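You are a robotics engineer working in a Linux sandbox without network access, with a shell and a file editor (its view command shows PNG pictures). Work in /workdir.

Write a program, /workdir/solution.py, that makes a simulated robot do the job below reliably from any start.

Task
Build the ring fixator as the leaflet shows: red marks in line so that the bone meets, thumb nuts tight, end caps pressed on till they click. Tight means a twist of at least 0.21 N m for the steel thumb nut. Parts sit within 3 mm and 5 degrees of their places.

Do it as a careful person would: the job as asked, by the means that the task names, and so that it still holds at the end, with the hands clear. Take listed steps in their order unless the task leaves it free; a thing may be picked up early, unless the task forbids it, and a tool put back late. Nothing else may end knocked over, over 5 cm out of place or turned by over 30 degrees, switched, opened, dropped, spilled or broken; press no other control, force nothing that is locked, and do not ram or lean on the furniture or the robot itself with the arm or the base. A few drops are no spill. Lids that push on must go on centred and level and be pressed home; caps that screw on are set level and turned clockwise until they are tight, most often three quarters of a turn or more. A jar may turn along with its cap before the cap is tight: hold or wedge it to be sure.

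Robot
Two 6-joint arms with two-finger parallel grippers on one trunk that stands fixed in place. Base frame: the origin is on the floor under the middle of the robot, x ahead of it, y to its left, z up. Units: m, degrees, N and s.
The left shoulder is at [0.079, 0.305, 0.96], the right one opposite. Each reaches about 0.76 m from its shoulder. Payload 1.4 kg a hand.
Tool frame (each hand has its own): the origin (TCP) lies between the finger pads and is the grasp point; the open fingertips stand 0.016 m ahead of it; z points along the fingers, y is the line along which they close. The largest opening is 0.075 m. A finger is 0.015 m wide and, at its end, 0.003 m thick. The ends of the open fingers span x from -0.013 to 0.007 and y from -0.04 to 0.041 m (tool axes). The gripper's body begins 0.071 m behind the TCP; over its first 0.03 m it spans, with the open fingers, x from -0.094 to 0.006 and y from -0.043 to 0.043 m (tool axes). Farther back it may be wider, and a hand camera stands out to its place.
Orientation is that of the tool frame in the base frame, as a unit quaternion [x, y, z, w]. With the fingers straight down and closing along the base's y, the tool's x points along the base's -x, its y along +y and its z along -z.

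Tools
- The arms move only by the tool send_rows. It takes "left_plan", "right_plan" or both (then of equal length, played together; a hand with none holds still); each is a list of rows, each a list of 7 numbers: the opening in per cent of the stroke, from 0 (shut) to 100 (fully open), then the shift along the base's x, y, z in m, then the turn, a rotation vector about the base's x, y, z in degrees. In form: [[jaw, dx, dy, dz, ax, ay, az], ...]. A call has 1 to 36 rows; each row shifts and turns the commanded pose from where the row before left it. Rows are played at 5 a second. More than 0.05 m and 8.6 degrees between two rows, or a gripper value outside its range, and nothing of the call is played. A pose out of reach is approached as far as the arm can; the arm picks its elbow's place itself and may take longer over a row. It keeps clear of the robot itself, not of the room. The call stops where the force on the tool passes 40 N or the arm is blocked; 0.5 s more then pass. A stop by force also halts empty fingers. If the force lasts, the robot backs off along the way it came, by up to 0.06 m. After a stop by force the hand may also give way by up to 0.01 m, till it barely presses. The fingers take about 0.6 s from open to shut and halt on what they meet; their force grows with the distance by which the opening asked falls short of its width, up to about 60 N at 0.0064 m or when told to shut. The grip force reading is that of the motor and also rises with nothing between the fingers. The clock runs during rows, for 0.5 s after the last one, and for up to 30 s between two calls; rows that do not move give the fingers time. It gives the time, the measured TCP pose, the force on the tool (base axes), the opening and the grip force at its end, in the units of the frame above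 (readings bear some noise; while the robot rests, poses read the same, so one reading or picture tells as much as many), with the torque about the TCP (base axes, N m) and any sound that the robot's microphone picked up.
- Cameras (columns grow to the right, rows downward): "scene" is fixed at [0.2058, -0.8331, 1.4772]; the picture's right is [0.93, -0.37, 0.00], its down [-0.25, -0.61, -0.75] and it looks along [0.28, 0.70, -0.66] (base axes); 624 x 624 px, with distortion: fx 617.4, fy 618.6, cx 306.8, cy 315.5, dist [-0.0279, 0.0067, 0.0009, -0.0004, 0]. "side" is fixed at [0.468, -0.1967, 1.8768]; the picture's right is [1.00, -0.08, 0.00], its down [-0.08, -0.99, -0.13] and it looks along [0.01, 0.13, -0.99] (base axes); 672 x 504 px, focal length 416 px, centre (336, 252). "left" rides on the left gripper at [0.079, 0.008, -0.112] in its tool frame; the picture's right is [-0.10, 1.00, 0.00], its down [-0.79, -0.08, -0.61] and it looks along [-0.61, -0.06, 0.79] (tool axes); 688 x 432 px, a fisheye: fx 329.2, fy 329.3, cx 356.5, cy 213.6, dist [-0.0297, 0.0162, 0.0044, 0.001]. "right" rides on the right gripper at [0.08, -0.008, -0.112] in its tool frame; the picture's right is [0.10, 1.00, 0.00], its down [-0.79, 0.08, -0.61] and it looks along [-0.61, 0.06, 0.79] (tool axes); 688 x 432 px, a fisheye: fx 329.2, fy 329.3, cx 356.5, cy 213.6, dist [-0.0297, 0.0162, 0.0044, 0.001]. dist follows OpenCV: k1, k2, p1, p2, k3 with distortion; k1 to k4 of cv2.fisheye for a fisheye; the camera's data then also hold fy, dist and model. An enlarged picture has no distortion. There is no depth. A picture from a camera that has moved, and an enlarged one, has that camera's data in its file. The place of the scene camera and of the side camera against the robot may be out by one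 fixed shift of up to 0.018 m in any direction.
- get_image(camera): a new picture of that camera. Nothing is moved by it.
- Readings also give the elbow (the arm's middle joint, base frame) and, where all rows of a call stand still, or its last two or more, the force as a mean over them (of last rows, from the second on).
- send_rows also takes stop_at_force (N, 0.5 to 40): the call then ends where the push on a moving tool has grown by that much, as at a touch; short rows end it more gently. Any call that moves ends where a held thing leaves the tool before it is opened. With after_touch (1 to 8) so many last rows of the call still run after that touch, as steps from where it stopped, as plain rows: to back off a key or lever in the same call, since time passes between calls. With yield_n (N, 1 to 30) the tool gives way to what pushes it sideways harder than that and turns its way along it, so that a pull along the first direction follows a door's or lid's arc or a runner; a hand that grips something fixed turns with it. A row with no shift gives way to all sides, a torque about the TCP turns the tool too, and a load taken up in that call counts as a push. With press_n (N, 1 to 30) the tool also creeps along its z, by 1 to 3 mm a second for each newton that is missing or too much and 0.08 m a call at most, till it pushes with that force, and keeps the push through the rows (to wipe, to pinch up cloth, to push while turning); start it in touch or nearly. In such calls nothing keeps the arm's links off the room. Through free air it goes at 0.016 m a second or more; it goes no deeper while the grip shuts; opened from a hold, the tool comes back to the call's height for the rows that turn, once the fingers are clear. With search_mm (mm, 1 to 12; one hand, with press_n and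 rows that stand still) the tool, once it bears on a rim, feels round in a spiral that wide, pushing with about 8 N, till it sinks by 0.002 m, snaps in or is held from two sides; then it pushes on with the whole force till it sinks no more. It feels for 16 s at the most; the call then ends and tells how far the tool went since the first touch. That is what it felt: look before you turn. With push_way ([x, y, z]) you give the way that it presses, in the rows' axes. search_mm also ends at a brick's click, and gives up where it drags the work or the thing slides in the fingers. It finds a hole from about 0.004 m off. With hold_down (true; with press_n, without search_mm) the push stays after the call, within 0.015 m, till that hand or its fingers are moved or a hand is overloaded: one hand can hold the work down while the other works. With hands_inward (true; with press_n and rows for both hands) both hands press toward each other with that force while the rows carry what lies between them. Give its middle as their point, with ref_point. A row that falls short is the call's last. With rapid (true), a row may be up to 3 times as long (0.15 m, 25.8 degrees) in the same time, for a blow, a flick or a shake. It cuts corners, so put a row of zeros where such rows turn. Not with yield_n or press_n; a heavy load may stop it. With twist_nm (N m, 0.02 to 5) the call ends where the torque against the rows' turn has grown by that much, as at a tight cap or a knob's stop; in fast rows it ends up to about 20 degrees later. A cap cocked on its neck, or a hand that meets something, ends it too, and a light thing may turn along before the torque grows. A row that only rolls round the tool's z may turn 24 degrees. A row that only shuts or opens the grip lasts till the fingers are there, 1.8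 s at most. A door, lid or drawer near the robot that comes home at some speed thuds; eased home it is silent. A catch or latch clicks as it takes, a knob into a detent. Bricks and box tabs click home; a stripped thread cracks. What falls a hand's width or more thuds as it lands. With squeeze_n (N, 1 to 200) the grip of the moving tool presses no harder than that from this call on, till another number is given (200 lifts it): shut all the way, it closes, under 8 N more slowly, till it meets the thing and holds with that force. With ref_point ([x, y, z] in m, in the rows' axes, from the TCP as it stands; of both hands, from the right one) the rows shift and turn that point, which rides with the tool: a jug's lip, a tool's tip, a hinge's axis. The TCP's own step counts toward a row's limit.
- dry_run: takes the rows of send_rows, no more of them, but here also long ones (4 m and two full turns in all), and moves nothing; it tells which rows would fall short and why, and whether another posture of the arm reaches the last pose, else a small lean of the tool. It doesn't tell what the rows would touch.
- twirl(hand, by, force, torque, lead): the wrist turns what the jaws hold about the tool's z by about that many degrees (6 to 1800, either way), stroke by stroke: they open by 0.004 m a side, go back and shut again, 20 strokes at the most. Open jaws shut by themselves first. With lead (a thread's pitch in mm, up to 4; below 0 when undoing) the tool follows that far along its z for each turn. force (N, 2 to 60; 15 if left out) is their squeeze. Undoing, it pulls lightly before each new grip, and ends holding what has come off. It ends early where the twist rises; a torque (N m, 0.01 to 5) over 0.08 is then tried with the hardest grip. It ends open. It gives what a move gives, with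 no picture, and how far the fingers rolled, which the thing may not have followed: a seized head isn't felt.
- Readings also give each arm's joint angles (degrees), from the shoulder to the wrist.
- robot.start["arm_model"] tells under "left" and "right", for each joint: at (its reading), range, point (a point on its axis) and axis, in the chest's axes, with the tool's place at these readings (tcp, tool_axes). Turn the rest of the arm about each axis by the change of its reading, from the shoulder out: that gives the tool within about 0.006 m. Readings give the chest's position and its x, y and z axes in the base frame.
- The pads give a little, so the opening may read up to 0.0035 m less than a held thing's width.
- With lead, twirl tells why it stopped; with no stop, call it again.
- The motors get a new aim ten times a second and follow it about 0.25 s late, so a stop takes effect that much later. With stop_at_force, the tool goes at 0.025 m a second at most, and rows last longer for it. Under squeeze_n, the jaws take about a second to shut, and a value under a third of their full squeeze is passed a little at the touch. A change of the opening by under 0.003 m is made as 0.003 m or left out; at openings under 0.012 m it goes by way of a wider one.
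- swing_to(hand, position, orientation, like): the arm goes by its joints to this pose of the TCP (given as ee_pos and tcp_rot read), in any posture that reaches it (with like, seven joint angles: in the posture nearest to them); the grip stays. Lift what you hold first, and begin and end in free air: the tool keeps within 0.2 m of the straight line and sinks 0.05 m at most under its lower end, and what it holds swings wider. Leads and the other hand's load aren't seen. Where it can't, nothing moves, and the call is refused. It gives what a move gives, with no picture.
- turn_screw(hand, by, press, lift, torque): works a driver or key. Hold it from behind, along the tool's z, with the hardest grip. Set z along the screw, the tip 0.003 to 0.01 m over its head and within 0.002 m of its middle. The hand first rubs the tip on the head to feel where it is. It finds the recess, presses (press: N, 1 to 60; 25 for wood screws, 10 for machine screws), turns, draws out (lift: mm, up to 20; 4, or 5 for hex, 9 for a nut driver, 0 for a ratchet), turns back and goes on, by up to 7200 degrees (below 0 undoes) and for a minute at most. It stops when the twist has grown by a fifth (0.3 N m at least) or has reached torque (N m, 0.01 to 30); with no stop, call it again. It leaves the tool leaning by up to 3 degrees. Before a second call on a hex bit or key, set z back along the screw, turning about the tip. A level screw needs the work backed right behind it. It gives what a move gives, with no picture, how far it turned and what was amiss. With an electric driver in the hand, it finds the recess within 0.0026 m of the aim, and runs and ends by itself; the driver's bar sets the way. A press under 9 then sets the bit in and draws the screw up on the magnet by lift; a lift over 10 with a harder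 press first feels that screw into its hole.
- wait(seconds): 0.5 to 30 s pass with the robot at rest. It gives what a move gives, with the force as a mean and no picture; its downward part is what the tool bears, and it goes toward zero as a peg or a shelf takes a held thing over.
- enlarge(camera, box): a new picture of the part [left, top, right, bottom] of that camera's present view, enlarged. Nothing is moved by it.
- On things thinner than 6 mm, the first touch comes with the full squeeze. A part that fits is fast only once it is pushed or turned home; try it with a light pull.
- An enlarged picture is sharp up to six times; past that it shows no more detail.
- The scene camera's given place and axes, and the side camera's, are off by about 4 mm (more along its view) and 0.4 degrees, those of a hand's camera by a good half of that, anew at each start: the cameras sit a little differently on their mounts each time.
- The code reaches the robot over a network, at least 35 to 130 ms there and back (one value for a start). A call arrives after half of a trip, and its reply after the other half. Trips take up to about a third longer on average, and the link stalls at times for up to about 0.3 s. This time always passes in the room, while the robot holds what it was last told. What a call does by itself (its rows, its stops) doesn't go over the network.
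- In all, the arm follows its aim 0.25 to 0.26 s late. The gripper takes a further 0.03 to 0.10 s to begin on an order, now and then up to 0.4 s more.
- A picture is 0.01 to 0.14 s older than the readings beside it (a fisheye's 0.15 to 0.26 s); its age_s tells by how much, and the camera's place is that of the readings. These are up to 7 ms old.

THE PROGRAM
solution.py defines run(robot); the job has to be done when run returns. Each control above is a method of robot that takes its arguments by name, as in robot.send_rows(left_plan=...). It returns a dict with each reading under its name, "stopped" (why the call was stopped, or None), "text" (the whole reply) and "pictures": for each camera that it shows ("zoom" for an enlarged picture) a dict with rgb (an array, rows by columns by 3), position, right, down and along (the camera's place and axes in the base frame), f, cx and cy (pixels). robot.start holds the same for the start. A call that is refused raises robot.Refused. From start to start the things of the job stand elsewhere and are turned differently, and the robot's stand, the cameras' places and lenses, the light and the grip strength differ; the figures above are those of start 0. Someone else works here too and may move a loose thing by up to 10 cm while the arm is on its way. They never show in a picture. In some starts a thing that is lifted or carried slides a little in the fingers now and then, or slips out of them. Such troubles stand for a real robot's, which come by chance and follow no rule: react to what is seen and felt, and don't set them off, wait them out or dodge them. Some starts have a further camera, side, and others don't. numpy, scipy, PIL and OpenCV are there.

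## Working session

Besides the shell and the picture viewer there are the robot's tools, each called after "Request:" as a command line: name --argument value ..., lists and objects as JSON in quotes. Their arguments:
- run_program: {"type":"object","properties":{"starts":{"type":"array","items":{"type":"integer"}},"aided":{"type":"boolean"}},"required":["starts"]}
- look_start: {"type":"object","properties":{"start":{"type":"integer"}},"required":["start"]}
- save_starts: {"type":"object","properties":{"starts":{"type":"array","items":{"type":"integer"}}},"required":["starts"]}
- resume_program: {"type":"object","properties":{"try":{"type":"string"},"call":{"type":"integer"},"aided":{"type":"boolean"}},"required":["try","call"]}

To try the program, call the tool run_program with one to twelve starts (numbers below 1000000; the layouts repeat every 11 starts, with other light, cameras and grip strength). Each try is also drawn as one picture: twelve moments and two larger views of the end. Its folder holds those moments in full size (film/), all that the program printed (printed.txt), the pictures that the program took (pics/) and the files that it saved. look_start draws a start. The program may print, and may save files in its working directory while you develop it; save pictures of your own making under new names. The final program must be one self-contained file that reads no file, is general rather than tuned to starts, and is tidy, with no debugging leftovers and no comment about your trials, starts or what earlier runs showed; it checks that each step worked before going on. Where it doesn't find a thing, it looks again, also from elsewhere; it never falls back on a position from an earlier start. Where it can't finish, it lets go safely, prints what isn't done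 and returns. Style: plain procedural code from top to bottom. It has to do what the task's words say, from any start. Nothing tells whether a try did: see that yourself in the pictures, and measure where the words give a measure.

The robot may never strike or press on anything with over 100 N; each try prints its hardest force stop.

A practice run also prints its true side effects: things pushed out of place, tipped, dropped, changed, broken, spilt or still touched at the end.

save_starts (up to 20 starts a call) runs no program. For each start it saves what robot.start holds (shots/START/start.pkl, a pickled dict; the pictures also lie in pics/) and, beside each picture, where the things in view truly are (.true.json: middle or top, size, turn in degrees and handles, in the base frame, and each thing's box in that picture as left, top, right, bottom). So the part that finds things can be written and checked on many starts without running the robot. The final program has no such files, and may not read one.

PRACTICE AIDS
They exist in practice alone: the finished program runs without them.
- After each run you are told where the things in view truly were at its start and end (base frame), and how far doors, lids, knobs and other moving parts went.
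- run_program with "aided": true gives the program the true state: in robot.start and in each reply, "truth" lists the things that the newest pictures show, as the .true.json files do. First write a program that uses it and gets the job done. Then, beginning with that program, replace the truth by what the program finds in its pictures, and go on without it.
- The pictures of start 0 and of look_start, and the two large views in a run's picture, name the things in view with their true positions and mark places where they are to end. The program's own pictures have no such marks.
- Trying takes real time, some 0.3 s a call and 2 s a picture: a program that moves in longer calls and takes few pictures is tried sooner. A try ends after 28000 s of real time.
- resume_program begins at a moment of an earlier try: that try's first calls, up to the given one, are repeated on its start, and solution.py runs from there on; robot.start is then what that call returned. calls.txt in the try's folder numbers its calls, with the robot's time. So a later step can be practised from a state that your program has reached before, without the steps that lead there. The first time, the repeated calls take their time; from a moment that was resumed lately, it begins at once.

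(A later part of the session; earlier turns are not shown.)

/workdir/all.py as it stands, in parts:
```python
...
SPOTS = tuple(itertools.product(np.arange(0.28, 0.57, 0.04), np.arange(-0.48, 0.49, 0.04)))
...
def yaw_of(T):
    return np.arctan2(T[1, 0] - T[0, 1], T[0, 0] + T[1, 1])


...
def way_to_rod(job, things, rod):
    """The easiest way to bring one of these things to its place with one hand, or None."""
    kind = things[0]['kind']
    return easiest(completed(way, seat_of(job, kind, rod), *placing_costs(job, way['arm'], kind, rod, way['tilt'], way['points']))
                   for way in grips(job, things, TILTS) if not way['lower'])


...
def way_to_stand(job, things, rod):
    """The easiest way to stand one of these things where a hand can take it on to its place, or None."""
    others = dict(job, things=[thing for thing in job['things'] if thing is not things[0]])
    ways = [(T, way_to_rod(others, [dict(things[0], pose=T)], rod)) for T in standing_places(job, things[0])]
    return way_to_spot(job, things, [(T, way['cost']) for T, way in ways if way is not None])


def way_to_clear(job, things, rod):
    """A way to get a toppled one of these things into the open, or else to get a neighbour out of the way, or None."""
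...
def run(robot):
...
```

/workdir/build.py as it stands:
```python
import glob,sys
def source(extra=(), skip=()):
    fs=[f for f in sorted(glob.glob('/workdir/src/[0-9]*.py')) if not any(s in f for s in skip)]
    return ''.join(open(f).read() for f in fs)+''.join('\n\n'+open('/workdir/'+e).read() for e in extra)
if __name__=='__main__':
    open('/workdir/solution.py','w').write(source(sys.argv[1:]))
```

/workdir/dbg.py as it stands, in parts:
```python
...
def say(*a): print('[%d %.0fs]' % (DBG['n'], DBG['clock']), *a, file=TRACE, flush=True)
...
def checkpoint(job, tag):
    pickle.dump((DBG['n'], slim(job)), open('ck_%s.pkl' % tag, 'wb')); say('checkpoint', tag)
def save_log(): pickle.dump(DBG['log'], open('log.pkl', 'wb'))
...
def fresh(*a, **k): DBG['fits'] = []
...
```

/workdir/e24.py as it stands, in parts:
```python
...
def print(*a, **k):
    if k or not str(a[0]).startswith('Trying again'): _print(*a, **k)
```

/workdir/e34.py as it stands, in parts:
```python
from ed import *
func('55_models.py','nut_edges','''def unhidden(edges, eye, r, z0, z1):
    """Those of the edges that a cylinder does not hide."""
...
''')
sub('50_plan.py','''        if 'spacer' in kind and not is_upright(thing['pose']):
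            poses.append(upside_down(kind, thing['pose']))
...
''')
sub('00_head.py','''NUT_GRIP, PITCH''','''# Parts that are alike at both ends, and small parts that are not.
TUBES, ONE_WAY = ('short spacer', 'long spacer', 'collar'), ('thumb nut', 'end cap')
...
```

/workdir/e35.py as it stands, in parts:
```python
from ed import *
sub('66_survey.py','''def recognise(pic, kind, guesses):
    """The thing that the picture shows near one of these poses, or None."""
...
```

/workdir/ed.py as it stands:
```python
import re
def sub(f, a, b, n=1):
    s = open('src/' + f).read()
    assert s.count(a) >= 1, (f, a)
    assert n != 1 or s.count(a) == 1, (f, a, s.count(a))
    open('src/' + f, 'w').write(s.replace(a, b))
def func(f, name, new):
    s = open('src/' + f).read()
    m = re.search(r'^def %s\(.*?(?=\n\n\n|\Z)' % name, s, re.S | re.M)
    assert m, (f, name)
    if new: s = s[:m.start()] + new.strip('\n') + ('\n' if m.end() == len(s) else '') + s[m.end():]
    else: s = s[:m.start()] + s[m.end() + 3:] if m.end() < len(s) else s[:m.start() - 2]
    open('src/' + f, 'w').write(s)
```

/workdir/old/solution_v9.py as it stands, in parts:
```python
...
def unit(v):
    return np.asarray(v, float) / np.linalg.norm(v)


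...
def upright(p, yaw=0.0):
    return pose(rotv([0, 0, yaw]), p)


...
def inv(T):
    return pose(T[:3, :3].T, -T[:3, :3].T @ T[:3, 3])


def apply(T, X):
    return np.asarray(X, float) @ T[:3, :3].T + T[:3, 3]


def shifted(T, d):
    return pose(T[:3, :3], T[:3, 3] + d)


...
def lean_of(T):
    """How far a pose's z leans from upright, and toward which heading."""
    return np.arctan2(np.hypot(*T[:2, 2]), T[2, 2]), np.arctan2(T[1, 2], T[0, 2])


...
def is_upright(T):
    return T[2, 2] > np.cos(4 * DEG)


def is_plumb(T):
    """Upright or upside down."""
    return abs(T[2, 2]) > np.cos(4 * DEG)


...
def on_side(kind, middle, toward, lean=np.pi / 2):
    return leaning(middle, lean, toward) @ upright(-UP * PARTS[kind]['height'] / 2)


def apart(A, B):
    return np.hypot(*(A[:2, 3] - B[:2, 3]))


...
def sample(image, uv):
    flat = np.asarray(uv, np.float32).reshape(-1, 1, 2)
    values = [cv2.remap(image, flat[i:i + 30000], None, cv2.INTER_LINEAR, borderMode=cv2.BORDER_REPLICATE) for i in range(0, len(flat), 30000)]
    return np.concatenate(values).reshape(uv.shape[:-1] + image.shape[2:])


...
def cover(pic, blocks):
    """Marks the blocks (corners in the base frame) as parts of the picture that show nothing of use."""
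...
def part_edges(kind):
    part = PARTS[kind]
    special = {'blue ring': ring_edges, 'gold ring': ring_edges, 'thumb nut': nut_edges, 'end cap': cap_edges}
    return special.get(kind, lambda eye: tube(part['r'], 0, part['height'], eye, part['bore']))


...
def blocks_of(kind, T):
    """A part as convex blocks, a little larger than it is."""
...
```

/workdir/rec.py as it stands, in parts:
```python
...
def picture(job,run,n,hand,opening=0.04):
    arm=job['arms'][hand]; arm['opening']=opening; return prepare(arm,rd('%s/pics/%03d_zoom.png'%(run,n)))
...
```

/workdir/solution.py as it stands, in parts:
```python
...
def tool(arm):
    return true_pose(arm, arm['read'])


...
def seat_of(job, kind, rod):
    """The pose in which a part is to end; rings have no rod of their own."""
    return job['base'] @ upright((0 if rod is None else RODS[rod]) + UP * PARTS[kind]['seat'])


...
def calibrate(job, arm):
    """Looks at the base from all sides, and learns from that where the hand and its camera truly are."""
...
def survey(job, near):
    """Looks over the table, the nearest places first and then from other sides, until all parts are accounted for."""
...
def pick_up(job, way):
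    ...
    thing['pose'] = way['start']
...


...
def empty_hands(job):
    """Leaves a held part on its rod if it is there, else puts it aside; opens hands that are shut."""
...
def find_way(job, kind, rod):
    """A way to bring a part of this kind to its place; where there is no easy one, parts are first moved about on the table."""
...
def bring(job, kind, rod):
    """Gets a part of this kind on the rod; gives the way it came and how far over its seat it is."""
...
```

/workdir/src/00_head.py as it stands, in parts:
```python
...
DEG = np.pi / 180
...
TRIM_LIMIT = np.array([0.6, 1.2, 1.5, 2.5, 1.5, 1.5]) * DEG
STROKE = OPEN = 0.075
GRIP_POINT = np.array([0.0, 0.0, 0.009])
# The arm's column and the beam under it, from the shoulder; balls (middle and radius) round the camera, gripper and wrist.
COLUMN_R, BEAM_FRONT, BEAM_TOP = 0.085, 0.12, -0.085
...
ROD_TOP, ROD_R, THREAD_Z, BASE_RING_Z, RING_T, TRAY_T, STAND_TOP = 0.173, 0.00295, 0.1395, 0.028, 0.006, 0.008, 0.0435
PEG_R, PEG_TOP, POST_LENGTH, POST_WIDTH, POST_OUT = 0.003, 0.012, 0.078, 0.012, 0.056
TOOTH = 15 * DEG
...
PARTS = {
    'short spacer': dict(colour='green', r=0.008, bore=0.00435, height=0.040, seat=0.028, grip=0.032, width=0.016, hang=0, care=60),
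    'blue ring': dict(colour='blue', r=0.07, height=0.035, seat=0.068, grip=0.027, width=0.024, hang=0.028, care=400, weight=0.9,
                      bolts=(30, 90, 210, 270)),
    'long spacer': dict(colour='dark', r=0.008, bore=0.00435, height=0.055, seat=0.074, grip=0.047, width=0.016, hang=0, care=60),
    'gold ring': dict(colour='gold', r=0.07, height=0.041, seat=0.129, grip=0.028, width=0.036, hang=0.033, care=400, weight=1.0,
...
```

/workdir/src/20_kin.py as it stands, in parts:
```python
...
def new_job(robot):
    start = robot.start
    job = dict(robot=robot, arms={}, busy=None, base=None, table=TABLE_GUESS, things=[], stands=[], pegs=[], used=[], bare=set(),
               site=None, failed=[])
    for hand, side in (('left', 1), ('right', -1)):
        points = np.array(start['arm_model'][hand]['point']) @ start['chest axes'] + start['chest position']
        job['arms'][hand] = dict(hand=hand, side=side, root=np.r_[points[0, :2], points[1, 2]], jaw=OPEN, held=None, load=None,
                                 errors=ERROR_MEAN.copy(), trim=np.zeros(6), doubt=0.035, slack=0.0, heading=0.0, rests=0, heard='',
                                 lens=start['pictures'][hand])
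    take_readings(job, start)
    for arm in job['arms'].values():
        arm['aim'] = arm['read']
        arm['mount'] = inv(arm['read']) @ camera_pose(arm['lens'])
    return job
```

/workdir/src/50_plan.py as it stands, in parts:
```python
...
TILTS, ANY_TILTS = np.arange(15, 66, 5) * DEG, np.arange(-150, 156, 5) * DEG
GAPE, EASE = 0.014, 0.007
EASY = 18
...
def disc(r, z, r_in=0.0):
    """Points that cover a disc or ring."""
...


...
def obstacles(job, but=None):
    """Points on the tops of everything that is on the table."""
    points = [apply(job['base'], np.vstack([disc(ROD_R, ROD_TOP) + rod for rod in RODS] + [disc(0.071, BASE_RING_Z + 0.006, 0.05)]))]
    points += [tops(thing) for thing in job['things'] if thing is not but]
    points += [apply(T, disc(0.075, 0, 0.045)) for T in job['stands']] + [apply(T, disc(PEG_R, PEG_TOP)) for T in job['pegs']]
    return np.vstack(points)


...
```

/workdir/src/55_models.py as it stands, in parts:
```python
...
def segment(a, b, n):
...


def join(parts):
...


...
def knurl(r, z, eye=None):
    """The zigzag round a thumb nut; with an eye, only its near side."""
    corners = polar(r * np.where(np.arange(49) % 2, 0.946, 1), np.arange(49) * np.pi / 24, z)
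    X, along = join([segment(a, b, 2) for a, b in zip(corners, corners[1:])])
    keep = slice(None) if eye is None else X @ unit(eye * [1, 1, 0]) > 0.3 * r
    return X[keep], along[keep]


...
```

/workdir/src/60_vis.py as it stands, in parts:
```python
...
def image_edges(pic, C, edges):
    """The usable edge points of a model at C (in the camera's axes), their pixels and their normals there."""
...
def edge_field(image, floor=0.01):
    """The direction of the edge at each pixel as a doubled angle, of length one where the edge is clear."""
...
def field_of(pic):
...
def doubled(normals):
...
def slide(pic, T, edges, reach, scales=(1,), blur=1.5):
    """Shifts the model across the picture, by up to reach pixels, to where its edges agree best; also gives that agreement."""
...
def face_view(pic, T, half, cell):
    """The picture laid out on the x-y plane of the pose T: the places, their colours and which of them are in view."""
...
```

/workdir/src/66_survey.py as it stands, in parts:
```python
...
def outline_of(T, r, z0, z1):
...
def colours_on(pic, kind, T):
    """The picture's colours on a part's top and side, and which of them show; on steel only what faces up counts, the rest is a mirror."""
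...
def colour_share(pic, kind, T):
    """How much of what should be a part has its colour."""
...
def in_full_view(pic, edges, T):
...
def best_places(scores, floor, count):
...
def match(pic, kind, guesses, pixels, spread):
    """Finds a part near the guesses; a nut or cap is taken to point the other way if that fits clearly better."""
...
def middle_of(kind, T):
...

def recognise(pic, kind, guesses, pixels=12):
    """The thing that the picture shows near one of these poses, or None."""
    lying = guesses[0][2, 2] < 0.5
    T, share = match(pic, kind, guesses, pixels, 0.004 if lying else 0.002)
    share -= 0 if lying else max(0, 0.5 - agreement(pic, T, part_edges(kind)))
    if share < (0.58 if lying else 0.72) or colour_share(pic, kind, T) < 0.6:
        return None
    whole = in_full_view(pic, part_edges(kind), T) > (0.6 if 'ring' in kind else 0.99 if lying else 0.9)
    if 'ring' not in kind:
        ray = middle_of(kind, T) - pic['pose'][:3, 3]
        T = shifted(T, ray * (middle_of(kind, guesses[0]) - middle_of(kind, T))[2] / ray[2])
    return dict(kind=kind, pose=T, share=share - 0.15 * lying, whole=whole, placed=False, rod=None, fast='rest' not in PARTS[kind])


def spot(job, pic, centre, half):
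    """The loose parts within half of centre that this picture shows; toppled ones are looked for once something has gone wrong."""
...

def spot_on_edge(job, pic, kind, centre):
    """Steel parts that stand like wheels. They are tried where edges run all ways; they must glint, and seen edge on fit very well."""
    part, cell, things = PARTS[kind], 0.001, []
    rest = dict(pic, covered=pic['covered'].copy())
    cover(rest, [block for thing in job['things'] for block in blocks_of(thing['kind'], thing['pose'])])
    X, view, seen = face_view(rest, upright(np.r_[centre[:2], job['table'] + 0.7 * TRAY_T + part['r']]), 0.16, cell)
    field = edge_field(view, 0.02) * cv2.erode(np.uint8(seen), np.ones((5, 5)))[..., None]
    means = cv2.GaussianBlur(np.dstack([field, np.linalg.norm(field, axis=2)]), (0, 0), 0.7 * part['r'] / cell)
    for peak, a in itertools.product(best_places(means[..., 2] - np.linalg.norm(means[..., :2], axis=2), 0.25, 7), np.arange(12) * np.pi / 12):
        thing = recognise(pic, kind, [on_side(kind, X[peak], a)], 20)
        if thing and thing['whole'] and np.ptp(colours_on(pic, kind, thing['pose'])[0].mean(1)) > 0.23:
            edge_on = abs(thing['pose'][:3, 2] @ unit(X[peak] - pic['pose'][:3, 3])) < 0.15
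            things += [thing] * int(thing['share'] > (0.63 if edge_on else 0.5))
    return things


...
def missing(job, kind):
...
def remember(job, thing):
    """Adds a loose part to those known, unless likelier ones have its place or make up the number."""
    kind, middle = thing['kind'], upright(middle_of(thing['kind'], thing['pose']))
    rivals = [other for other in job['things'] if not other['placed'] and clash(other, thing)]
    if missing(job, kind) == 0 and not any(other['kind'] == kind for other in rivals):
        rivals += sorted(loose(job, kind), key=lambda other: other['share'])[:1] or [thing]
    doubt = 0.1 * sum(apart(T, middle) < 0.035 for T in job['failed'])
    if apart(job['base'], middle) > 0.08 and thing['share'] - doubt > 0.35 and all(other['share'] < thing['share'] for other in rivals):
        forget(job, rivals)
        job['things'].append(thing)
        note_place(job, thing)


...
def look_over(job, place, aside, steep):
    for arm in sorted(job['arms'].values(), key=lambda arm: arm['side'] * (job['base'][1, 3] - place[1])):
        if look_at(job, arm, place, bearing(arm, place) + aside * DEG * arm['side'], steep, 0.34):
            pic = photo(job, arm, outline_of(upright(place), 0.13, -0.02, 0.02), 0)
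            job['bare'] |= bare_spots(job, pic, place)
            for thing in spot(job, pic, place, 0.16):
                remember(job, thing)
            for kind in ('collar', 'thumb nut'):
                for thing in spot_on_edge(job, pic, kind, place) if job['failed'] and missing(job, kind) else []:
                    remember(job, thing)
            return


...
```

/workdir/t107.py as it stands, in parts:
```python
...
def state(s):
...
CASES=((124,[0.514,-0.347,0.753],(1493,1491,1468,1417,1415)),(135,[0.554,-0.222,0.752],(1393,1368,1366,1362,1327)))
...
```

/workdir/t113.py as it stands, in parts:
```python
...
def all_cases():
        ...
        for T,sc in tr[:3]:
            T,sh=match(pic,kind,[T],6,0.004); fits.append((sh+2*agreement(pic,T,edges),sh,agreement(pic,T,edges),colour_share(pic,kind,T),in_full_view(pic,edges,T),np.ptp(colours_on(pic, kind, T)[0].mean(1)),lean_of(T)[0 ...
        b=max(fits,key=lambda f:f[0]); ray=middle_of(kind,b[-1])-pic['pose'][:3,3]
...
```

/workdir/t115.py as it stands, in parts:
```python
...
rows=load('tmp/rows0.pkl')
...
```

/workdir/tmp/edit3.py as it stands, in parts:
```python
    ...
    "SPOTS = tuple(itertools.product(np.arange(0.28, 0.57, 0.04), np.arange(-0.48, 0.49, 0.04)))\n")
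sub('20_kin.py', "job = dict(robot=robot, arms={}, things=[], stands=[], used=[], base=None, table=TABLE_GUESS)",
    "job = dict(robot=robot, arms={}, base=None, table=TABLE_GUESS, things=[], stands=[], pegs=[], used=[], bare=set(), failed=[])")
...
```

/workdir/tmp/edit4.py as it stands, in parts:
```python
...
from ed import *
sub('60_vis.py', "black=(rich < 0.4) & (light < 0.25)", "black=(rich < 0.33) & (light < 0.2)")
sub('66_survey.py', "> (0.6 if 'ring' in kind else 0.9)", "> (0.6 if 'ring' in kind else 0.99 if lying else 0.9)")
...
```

```bash
cd /workdir && sed -n 105,121p src/20_kin.py && python3 - <<'E'
from ed import *
sub('00_head.py','0.003, 0.012, 0.078, 0.012, 0.056','0.003, 0.012, 0.08, 0.013, 0.057')
sub('20_kin.py',"stands=[], pegs=[],","stands=[], posts=[], pegs=[],")
func('60_vis.py','agreement','''
def agreement(pic, T, edges, all_round=False):
    """How well the picture's edges lie along those of the model at T; all_round leaves out what straight edges would give as well."""
    X, uv, normals = image_edges(pic, inv(pic['pose']) @ T, edges)
    if len(X) < 12:
        return 0.0
    return (sample(field_of(pic), uv) * (doubled(normals) - all_round * doubled(normals).mean(0))).sum(1).mean()
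''')
func('66_survey.py','recognise','''
def recognise(pic, kind, guesses, pixels=12):
    """The thing that the picture shows near one of these poses, or None."""
    toppled = 'ring' not in kind and not is_upright(guesses[0])
    T, share = match(pic, kind, guesses, pixels, 0.004 if toppled else 0.002)
    share -= 0 if toppled else max(0, 0.5 - agreement(pic, T, part_edges(kind)))
    if share < (0.58 if toppled else 0.72) or colour_share(pic, kind, T) < 0.6:
        return None
    whole = in_full_view(pic, part_edges(kind), T) > (0.6 if 'ring' in kind else 0.99 if toppled else 0.9)
    if 'ring' not in kind:
        ray = middle_of(kind, T) - pic['pose'][:3, 3]
        T = shifted(T, ray * (middle_of(kind, guesses[0]) - middle_of(kind, T))[2] / ray[2])
    share -= toppled * (0.1 if is_plumb(T) else 0.15)
    return dict(kind=kind, pose=T, share=share, whole=whole, placed=False, rod=None, fast='rest' not in PARTS[kind])
''')
func('66_survey.py','spot_on_edge','''
def busy_places(job, pic, kind, centre):
    """Places at which edges run all ways, as round a part of this kind, though no part is known to be there."""
    r, cell = PARTS[kind]['r'], 0.001
    rest = dict(pic, covered=pic['covered'].copy())
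    cover(rest, [block for thing in job['things'] for block in blocks_of(thing['kind'], thing['pose'])])
    X, view, seen = face_view(rest, upright(np.r_[centre[:2], job['table'] + 0.7 * TRAY_T + r]), 0.16, cell)
    field = edge_field(view, 0.02) * cv2.erode(np.uint8(seen), np.ones((5, 5)))[..., None]
    means = cv2.GaussianBlur(np.dstack([field, np.linalg.norm(field, axis=2)]), (0, 0), 0.7 * r / cell)
    return [X[peak] for peak in best_places(means[..., 2] - np.linalg.norm(means[..., :2], axis=2), 0.25, 7)]


def fallen_guesses(pic, kind, p):
    """Poses in which a short part that shows at p may have come to rest: upside down, aslant, or standing like a wheel."""
    def resting(lean, toward):
        ray, sunk = p - pic['pose'][:3, 3], part['r'] - max(part['r'] * np.sin(lean * DEG), part['height'] / 2)
        return on_side(kind, p - ray * sunk / ray[2], toward * DEG, lean * DEG)

    part = PARTS[kind]
    aslant = [resting(lean, toward) for lean, step in ((30, 45), (60, 30), (120, 30), (150, 45)) for toward in range(0, 360, step)]
    aslant.sort(key=lambda T: -slide(pic, T, part_edges(kind), 20)[1])
    return [resting(180, 0)] + aslant[:4] + [resting(90, toward) for toward in range(0, 180, 15)]


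def is_credible(pic, thing):
    """Whether a fallen part fits well all round; if it stands like a wheel it may glint instead, but seen edge on must fit very well."""
    kind, T = thing['kind'], thing['pose']
    if agreement(pic, T, part_edges(kind), True) > 0.46:
        return True
    edge_on = abs(T[:3, 2] @ unit(middle_of(kind, T) - pic['pose'][:3, 3])) < 0.15
    return abs(T[2, 2]) < 0.5 and np.ptp(colours_on(pic, kind, T)[0].mean(1)) > 0.23 and thing['share'] > (0.63 if edge_on else 0.5)


def spot_fallen(job, pic, kind, centre):
    """The short parts of this kind that the picture shows in any attitude but upright."""
    things = [recognise(pic, kind, [T], 20) for p in busy_places(job, pic, kind, centre) for T in fallen_guesses(pic, kind, p)]
    return [thing for thing in things if thing and thing['whole'] and is_credible(pic, thing)]


def spot_posts(job, pic):
    """Notes how the posts are turned on the empty stands that this picture shows."""
    for stand in job['stands']:
        turned = [stand @ upright([0, 0, 0], a * DEG) for a in range(0, 180, 4)]
        scores = [slide(pic, T, post_edges, 12, blur=2.5)[1] * (in_full_view(pic, post_edges, T) > 0.3) for T in turned]
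        if max(scores) > 0.5:
            job['posts'] = [T for T in job['posts'] if apart(T, stand) > 0.04] + [turned[np.argmax(scores)]]
''')
sub('66_survey.py','''            for kind in ('collar', 'thumb nut'):
                for thing in spot_on_edge(job, pic, kind, place) if job['failed'] and missing(job, kind) else []:
                    remember(job, thing)
''','''            for kind in ('collar', 'thumb nut', 'end cap'):
                for thing in spot_fallen(job, pic, kind, place) if job['failed'] and missing(job, kind) else []:
                    remember(job, thing)
            spot_posts(job, pic)
''')
sub('66_survey.py','''    if apart(job['base'], middle) > 0.08 and thing['share'] - doubt > 0.35 and all(''','''    in_reach = any(apart(upright(arm['root']), middle) < REACH for arm in job['arms'].values()) and apart(job['base'], middle) > 0.08
    if in_reach and thing['share'] - doubt > 0.35 and all(''')
sub('00_head.py','STROKE = OPEN = 0.075\n','STROKE = OPEN = 0.075\nREACH = 0.72\n')
sub('50_plan.py','''    points += [apply(T, disc(0.075, 0, 0.045)) for T in job['stands']] + [apply(T, disc(PEG_R, PEG_TOP)) for T in job['pegs']]
''','''    points += [apply(T, disc(0.075, 0, 0.045)) for T in job['stands'] if all(apart(T, posts) > 0.04 for posts in job['posts'])]
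    points += [apply(T, POST_TOPS) for T in job['posts']] + [apply(T, disc(PEG_R, PEG_TOP)) for T in job['pegs']]
''')
sub('50_plan.py','''GAPE, EASE = ''','''POST_TOPS = np.array([[x, side * POST_OUT + y, 0] for side in (-1, 1) for x in np.linspace(-0.52, 0.52, 22) * POST_LENGTH
                      for y in np.linspace(-0.6, 0.6, 4) * POST_WIDTH])
GAPE, EASE = ''')
E
cat > t118.py <<'E'
from t113 import *
import d
old={}; exec(open('old/solution_v9.py').read(),old)
def fmt(things,pic,P):
    out=[]
    for t in sorted(things,key=lambda t:-t['share']):
        Q=middle_of(t['kind'],t['pose'])
        if any(np.linalg.norm(Q-o[0])<0.015 for o in out): continue
        ray=Q-pic['pose'][:3,3]; dd=np.linalg.norm(np.cross(unit(ray),P-pic['pose'][:3,3]))
        out.append((Q,'%s %.2f %s'%('T' if dd<0.01 else 'FALSE'+str(Q[:2].round(2)),t['share'],(np.array(lean_of(t['pose']))/DEG).round())))
    return [o[1] for o in out]
for name,job,pic,kind,c,P in list(all_cases())[int(sys.argv[1])::2]:
    cover(pic, [outline_of(job['base'], 0.075, 0, ROD_TOP)]); t0=time.time()
    a=spot_fallen(job,pic,kind,c); t1=time.time(); b=old['spot_on_edge'](job,pic,kind,c)
    print(name,kind,'%.0fs'%(t1-t0),'NEW',fmt(a,pic,P),'OLD',fmt(b,pic,P),flush=True)
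E
export OMP_NUM_THREADS=1; time (python3 t118.py 0 > tmp/a0.txt & python3 t118.py 1 > tmp/a1.txt; wait); sort tmp/a0.txt tmp/a1.txt
```

```text
    return reply


def new_job(robot):
    start = robot.start
    job = dict(robot=robot, arms={}, busy=None, base=None, table=TABLE_GUESS, things=[], stands=[], pegs=[], used=[], bare=set(),
               site=None, failed=[])
    for hand, side in (('left', 1), ('right', -1)):
        points = np.array(start['arm_model'][hand]['point']) @ start['chest axes'] + start['chest position']
        job['arms'][hand] = dict(hand=hand, side=side, root=np.r_[points[0, :2], points[1, 2]], jaw=OPEN, held=None, load=None,
                                 errors=ERROR_MEAN.copy(), trim=np.zeros(6), doubt=0.035, slack=0.0, heading=0.0, rests=0, heard='',
                                 lens=start['pictures'][hand])
    take_readings(job, start)
    for arm in job['arms'].values():
        arm['aim'] = arm['read']
        arm['mount'] = inv(arm['read']) @ camera_pose(arm['lens'])
    return job
124/1415 thumb nut 27s NEW ['T 0.63 [149. -82.]'] OLD []
124/1417 thumb nut 14s NEW ['T 0.61 [150. -83.]'] OLD []
124/1468 thumb nut 23s NEW ['T 0.58 [152. -83.]'] OLD []
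124/1491 thumb nut 26s NEW ['T 0.64 [149. -82.]'] OLD []
124/1493 thumb nut 17s NEW ['T 0.64 [150. -83.]'] OLD []
135/1327 thumb nut 28s NEW ['T 0.76 [180. -34.]'] OLD []
135/1362 thumb nut 18s NEW [] OLD []
135/1366 thumb nut 27s NEW ['T 0.65 [178. -90.]'] OLD []
135/1368 thumb nut 23s NEW [] OLD []
135/1393 thumb nut 30s NEW ['T 0.63 [ 179. -112.]'] OLD []
start106/p_0371 collar 2s NEW ['T 0.70 [94. 75.]'] OLD ['T 0.70 [94. 75.]']
start106/p_0479 thumb nut 12s NEW ['T 0.68 [ 89. -90.]'] OLD ['T 0.70 [ 87. -91.]']
start107/p_0377 collar 3s NEW [] OLD []
start107/p_0379 collar 4s NEW ['T 0.74 [91. 88.]', 'FALSE[ 0.29 -0.29] 0.66 [90. 25.]'] OLD ['T 0.74 [91. 88.]']
start108/p_0348 collar 4s NEW [] OLD []
start108/p_0350 collar 3s NEW ['T 0.70 [92. 84.]'] OLD ['T 0.70 [92. 84.]']
start108/p_0451 thumb nut 21s NEW [] OLD []
start108/p_0453 thumb nut 21s NEW [] OLD []
start108/p_0455 thumb nut 12s NEW ['T 0.62 [ 90. -82.]'] OLD ['T 0.58 [ 90. -81.]']
start109/p_0338 collar 3s NEW [] OLD []
start109/p_0340 collar 3s NEW ['T 0.70 [ 91. 133.]'] OLD ['T 0.70 [ 91. 133.]']
start109/p_0446 thumb nut 21s NEW ['T 0.71 [ 88. -39.]'] OLD ['T 0.71 [ 88. -39.]']
start110/p_0376 collar 4s NEW ['T 0.47 [153.   4.]'] OLD []
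start110/p_0378 collar 3s NEW ['T 0.66 [ 91. 107.]'] OLD ['T 0.66 [ 91. 107.]']
start110/p_0482 thumb nut 25s NEW [] OLD []
start110/p_0484 thumb nut 28s NEW ['T 0.61 [  88. -102.]'] OLD ['T 0.63 [  89. -102.]']
start111/p_0310 collar 1s NEW ['FALSE[ 0.47 -0.28] 0.69 [80. 82.]'] OLD ['FALSE[ 0.47 -0.28] 0.69 [80. 82.]']
start111/p_0456 thumb nut 21s NEW ['FALSE[ 0.36 -0.19] 0.76 [  14. -132.]'] OLD ['T 0.67 [ 90. -71.]']
start111/p_0458 thumb nut 26s NEW [] OLD []
start111/p_0460 thumb nut 22s NEW [] OLD []
real	7m15.821s
user	12m38.611s
sys	0m0.819s
```

```bash
cd /workdir && cat > t119.py <<'E'
from t113 import *
import cProfile,pstats
for name,job,pic,kind,c,P in all_cases():
    if '111/p_0456' in name:
        cover(pic, [outline_of(job['base'], 0.075, 0, ROD_TOP)])
        cProfile.run('a=spot_fallen(job,pic,kind,c)','tmp/prof'); pstats.Stats('tmp/prof').sort_stats('cumtime').print_stats(22)
        for p in busy_places(job,pic,kind,c):
            print(p)
            if np.linalg.norm((p-P)[:2])<0.03:
                for T in fallen_guesses(pic,kind,p)[5:]:
                    U,s=match(pic,kind,[T],20,0.004); print('  ',round(s,2),(np.array(lean_of(U))/DEG).round(),round(colour_share(pic,kind,U),2),round(agreement(pic,U,nut_edges),2),np.ptp(colours_on(pic, kind, U)[0].mean(1)).round(2))
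E
OMP_NUM_THREADS=1 python3 t119.py | cut -c1-130
```

```text
Sun Jan  3 06:13:17 2027    tmp/prof

         18451970 function calls (18445874 primitive calls) in 27.006 seconds

   Ordered by: cumulative time
   List reduced from 218 to 22 due to restriction <22>

   ncalls  tottime  percall  cumtime  percall filename:lineno(function)
        1    0.000    0.000   27.006   27.006 {built-in method builtins.exec}
        1    0.000    0.000   27.006   27.006 <string>:1(<module>)
        1    0.000    0.000   27.006   27.006 all.py:1317(spot_fallen)
       85    0.001    0.000   25.127    0.296 all.py:1248(recognise)
       85    0.002    0.000   25.050    0.295 all.py:1230(match)
      206    0.007    0.000   23.520    0.114 all.py:1218(lay_model)
     1024    0.234    0.000   14.685    0.014 all.py:937(slide)
8250/2154    0.010    0.000   13.182    0.006 {built-in method builtins.max}
     1030    0.006    0.000   12.901    0.013 all.py:1223(<genexpr>)
     3276    0.168    0.000   12.231    0.004 all.py:871(image_edges)
     3287    0.147    0.000   11.499    0.003 all.py:840(nut_edges)
      206    0.002    0.000   10.583    0.051 all.py:1208(fit_part)
      206    0.364    0.002   10.579    0.051 all.py:894(fit)
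     8509    0.535    0.000    9.804    0.001 all.py:824(knurl)
   419564    2.983    0.000    8.421    0.000 all.py:750(segment)
     7786    1.398    0.000    8.291    0.001 {built-in method builtins.sum}
  1434451    5.605    0.000    5.605    0.000 all.py:949(<genexpr>)
   431184    0.717    0.000    2.363    0.000 all.py:106(unit)
     1029    2.131    0.002    2.131    0.002 {GaussianBlur}
        5    0.000    0.000    1.806    0.361 all.py:1296(fallen_guesses)


[ 0.3533 -0.1908  0.7567]
[ 0.4073 -0.2378  0.7567]
[ 0.4693 -0.1708  0.7567]
   0.49 [70. -5.] 1.0 0.21 0.36
   0.44 [94. 11.] 1.0 0.29 0.33
   0.4 [82. 54.] 1.0 0.24 0.33
   0.44 [80. 61.] 1.0 0.19 0.34
   0.45 [83. 65.] 1.0 0.16 0.32
   0.57 [ 90. 105.] 0.96 0.16 0.47
   0.78 [ 90. -71.] 1.0 0.26 0.33
   0.78 [ 87. 110.] 1.0 0.31 0.35
   0.42 [ 89. 110.] 1.0 0.14 0.12
   0.71 [ 87. 110.] 1.0 0.28 0.35
   0.47 [ 93. 145.] 1.0 0.06 0.37
   0.47 [ 92. 147.] 1.0 0.08 0.38
[ 0.4333 -0.2508  0.7567]
[ 0.4313 -0.1268  0.7567]
```

```bash
cd /workdir && python3 - <<'E'
from ed import *
sub('55_models.py','''    X, along = join([segment(a, b, 2) for a, b in zip(corners, corners[1:])])
''','''    sides = np.diff(corners, axis=0)
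    X, along = join([(corners[:-1] + k * sides, sides / np.linalg.norm(sides[0])) for k in (0.25, 0.75)])
''')
E
cat > t120.py <<'E'
from t107 import *
def text(w): return 'None' if not w else '%s %s lean %.0f tilt %.0f pick %.0f place %.0f cost %.1f goal %s lean %.0f' % (w['thing']['kind'], w['arm']['hand'], lean_of(w['start'])[0] / DEG, w['tilt'] / DEG, w['pick'] / DEG, w['place'] / DEG, w['cost'], w['goal'][:3, 3].round(3), lean_of(w['goal'])[0] / DEG)
def full_state(s,ns):
    job=state(s); job['posts']=[]
    for n in ns:
        pic=picture(job,'runs/042_start%d'%s,n,'right',0.042); spot_posts(job,pic)
    job['bare']={p for p in SPOTS if p[0]<0.42 and abs(p[1])<0.42}
    return job
if __name__=='__main__':
  for (s,P,ns),att in zip(CASES,((-82,151),(0,180))):
    job=full_state(s,ns); print(s,[(T[:3,3].round(3),round(yaw_of(T)/DEG)) for T in job['posts']])
    thing=dict(kind='thumb nut',pose=on_side('thumb nut',np.array(P),att[0]*DEG,att[1]*DEG),placed=False,rod=None,share=0.7,fast=False); job['things'].append(thing)
    for step in range(3):
        t0=time.time(); w=way_to_rod(job,[thing],2)
        if w: print('  rod',text(w)); break
        w=way_to_stand(job,[thing],2); print('  stand',text(w),'%.0fs'%(time.time()-t0))
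        if not w: w=way_to_clear(job,[thing],2); print('  clear',text(w),'%.0fs'%(time.time()-t0))
        if not w: break
        w['thing']['pose']=w['goal']
E
OMP_NUM_THREADS=1 python3 t120.py
```

```text
124 [(array([ 0.578, -0.231,  0.782]), -10)]
  stand None 4s
  clear thumb nut right lean 151 tilt 130 pick -81 place 60 cost -1.2 goal [ 0.356 -0.406  0.754] lean 90 5s
  rod thumb nut right lean 90 tilt 55 pick 60 place 21 cost -2.1 goal [ 0.503 -0.052  0.884] lean 0
135 [(array([ 0.578, -0.231,  0.782]), -10)]
  stand None 3s
  clear thumb nut right lean 180 tilt -135 pick -15 place 90 cost -3.3 goal [ 0.4   -0.313  0.757] lean 100 4s
  rod thumb nut right lean 100 tilt 65 pick -90 place 21 cost -2.3 goal [ 0.503 -0.052  0.884] lean 0
```

```bash
cd /workdir && cat > e25.py <<'E'
RNG = np.random.default_rng(); T0 = time.time(); DROPS = dict(left=0, armed=False, keep=[])
class Done(Exception): pass
class Dropper:
    def __init__(s, robot): s._r = robot; s.start = robot.start; s.Refused = robot.Refused
    def __getattr__(s, name):
        f = getattr(s._r, name)
        def call(**kw):
            if time.time() - T0 > 3300: raise Done()
            if name == 'send_rows' and DROPS['armed']:
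                key = [k for k in kw if k.endswith('_plan')][0]; rows = kw[key]
                if rows[0][0] == 0 and len(rows) > 6:
                    i = int(RNG.integers(0, int(0.6 * len(rows)))); DROPS['armed'] = False
                    kw[key] = [[55 if i <= k < i + 2 else 0] + r[1:] for k, r in enumerate(rows)]
                    say('DROP at row', i, 'of', len(rows))
            return f(**kw)
        return call
_put_on, _loose, _fallen = put_on, loose, spot_fallen
def put_on(job, way, rod):
    say('READY', way['thing']['kind'], 'real %.0f' % (time.time() - T0))
    if DROPS['left']:
        DROPS['left'] -= 1; DROPS['armed'] = True
        DROPS['keep'] = [t['pose'].copy() for t in _loose(job, way['thing']['kind']) if t is not way['thing']]
    _put_on(job, way, rod)
def loose(job, kind):
    return [t for t in _loose(job, kind) if all(apart(t['pose'], T) > 0.008 for T in DROPS['keep'])]
def spot_fallen(job, pic, kind, centre):
    r = _fallen(job, pic, kind, centre); fresh(); seen = []
    for t in sorted(r, key=lambda t: -t['share']):
        if all(apart(t['pose'], u['pose']) > 0.015 for u in seen): seen.append(t)
    say('fallen', kind, [(round(float(t['share']), 2), middle_of(kind, t['pose']).round(3).tolist(), (np.array(lean_of(t['pose'])) / DEG).round().tolist()) for t in seen])
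    return r
def build(job, steps):
    job['robot'] = Dropper(job['robot'])
    try:
        for arm in job['arms'].values(): calibrate(job, arm)
        survey(job, tool(job['arms']['right'])[:3, 3]); checkpoint(job, 'short_spacer0')
        for kind, rod, n in (('blue ring', None, 0), ('gold ring', None, 0), ('thumb nut', 0, 3), ('collar', 1, 1), ('end cap', 2, 1), ('thumb nut', 1, 3)):
            DROPS.update(left=n, keep=[]); say('STEP', kind)
            try:
                if rod is None:
                    way = find_way(job, kind, rod); pick_up(job, way); put_on(job, way, rod)
                else: way, z = bring(job, kind, rod)
                way['thing'].update(placed=True, rod=rod, pose=seat_of(job, kind, rod))
            except (Unfinished, Mishap) as e:
                say('LOST', kind, e); DROPS['armed'] = False; empty_hands(job)
                if missing(job, kind): job['things'].append(dict(kind=kind, placed=True, rod=rod, pose=seat_of(job, kind, rod), share=1, fast=True))
            save_log()
    except Done: say('TIME')
    job['robot'] = job['robot']._r
_print = print
def print(*a, **k):
    if k or not str(a[0]).startswith('Trying again'): _print(*a, **k)
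def inspect(job, arm, kind, rod, heading):
    return 0.0 if DROPS.get('on') and not DROPS.update(on=False) else None
_put = put_on
def put_on(job, way, rod):
    DROPS['on'] = False; _put(job, way, rod); DROPS['on'] = rod is not None
E
python3 build.py dbg.py e25.py && python3 -c "
exec(open('solution.py').read())" && rm -f trace.txt
```

```text
(no output)
```

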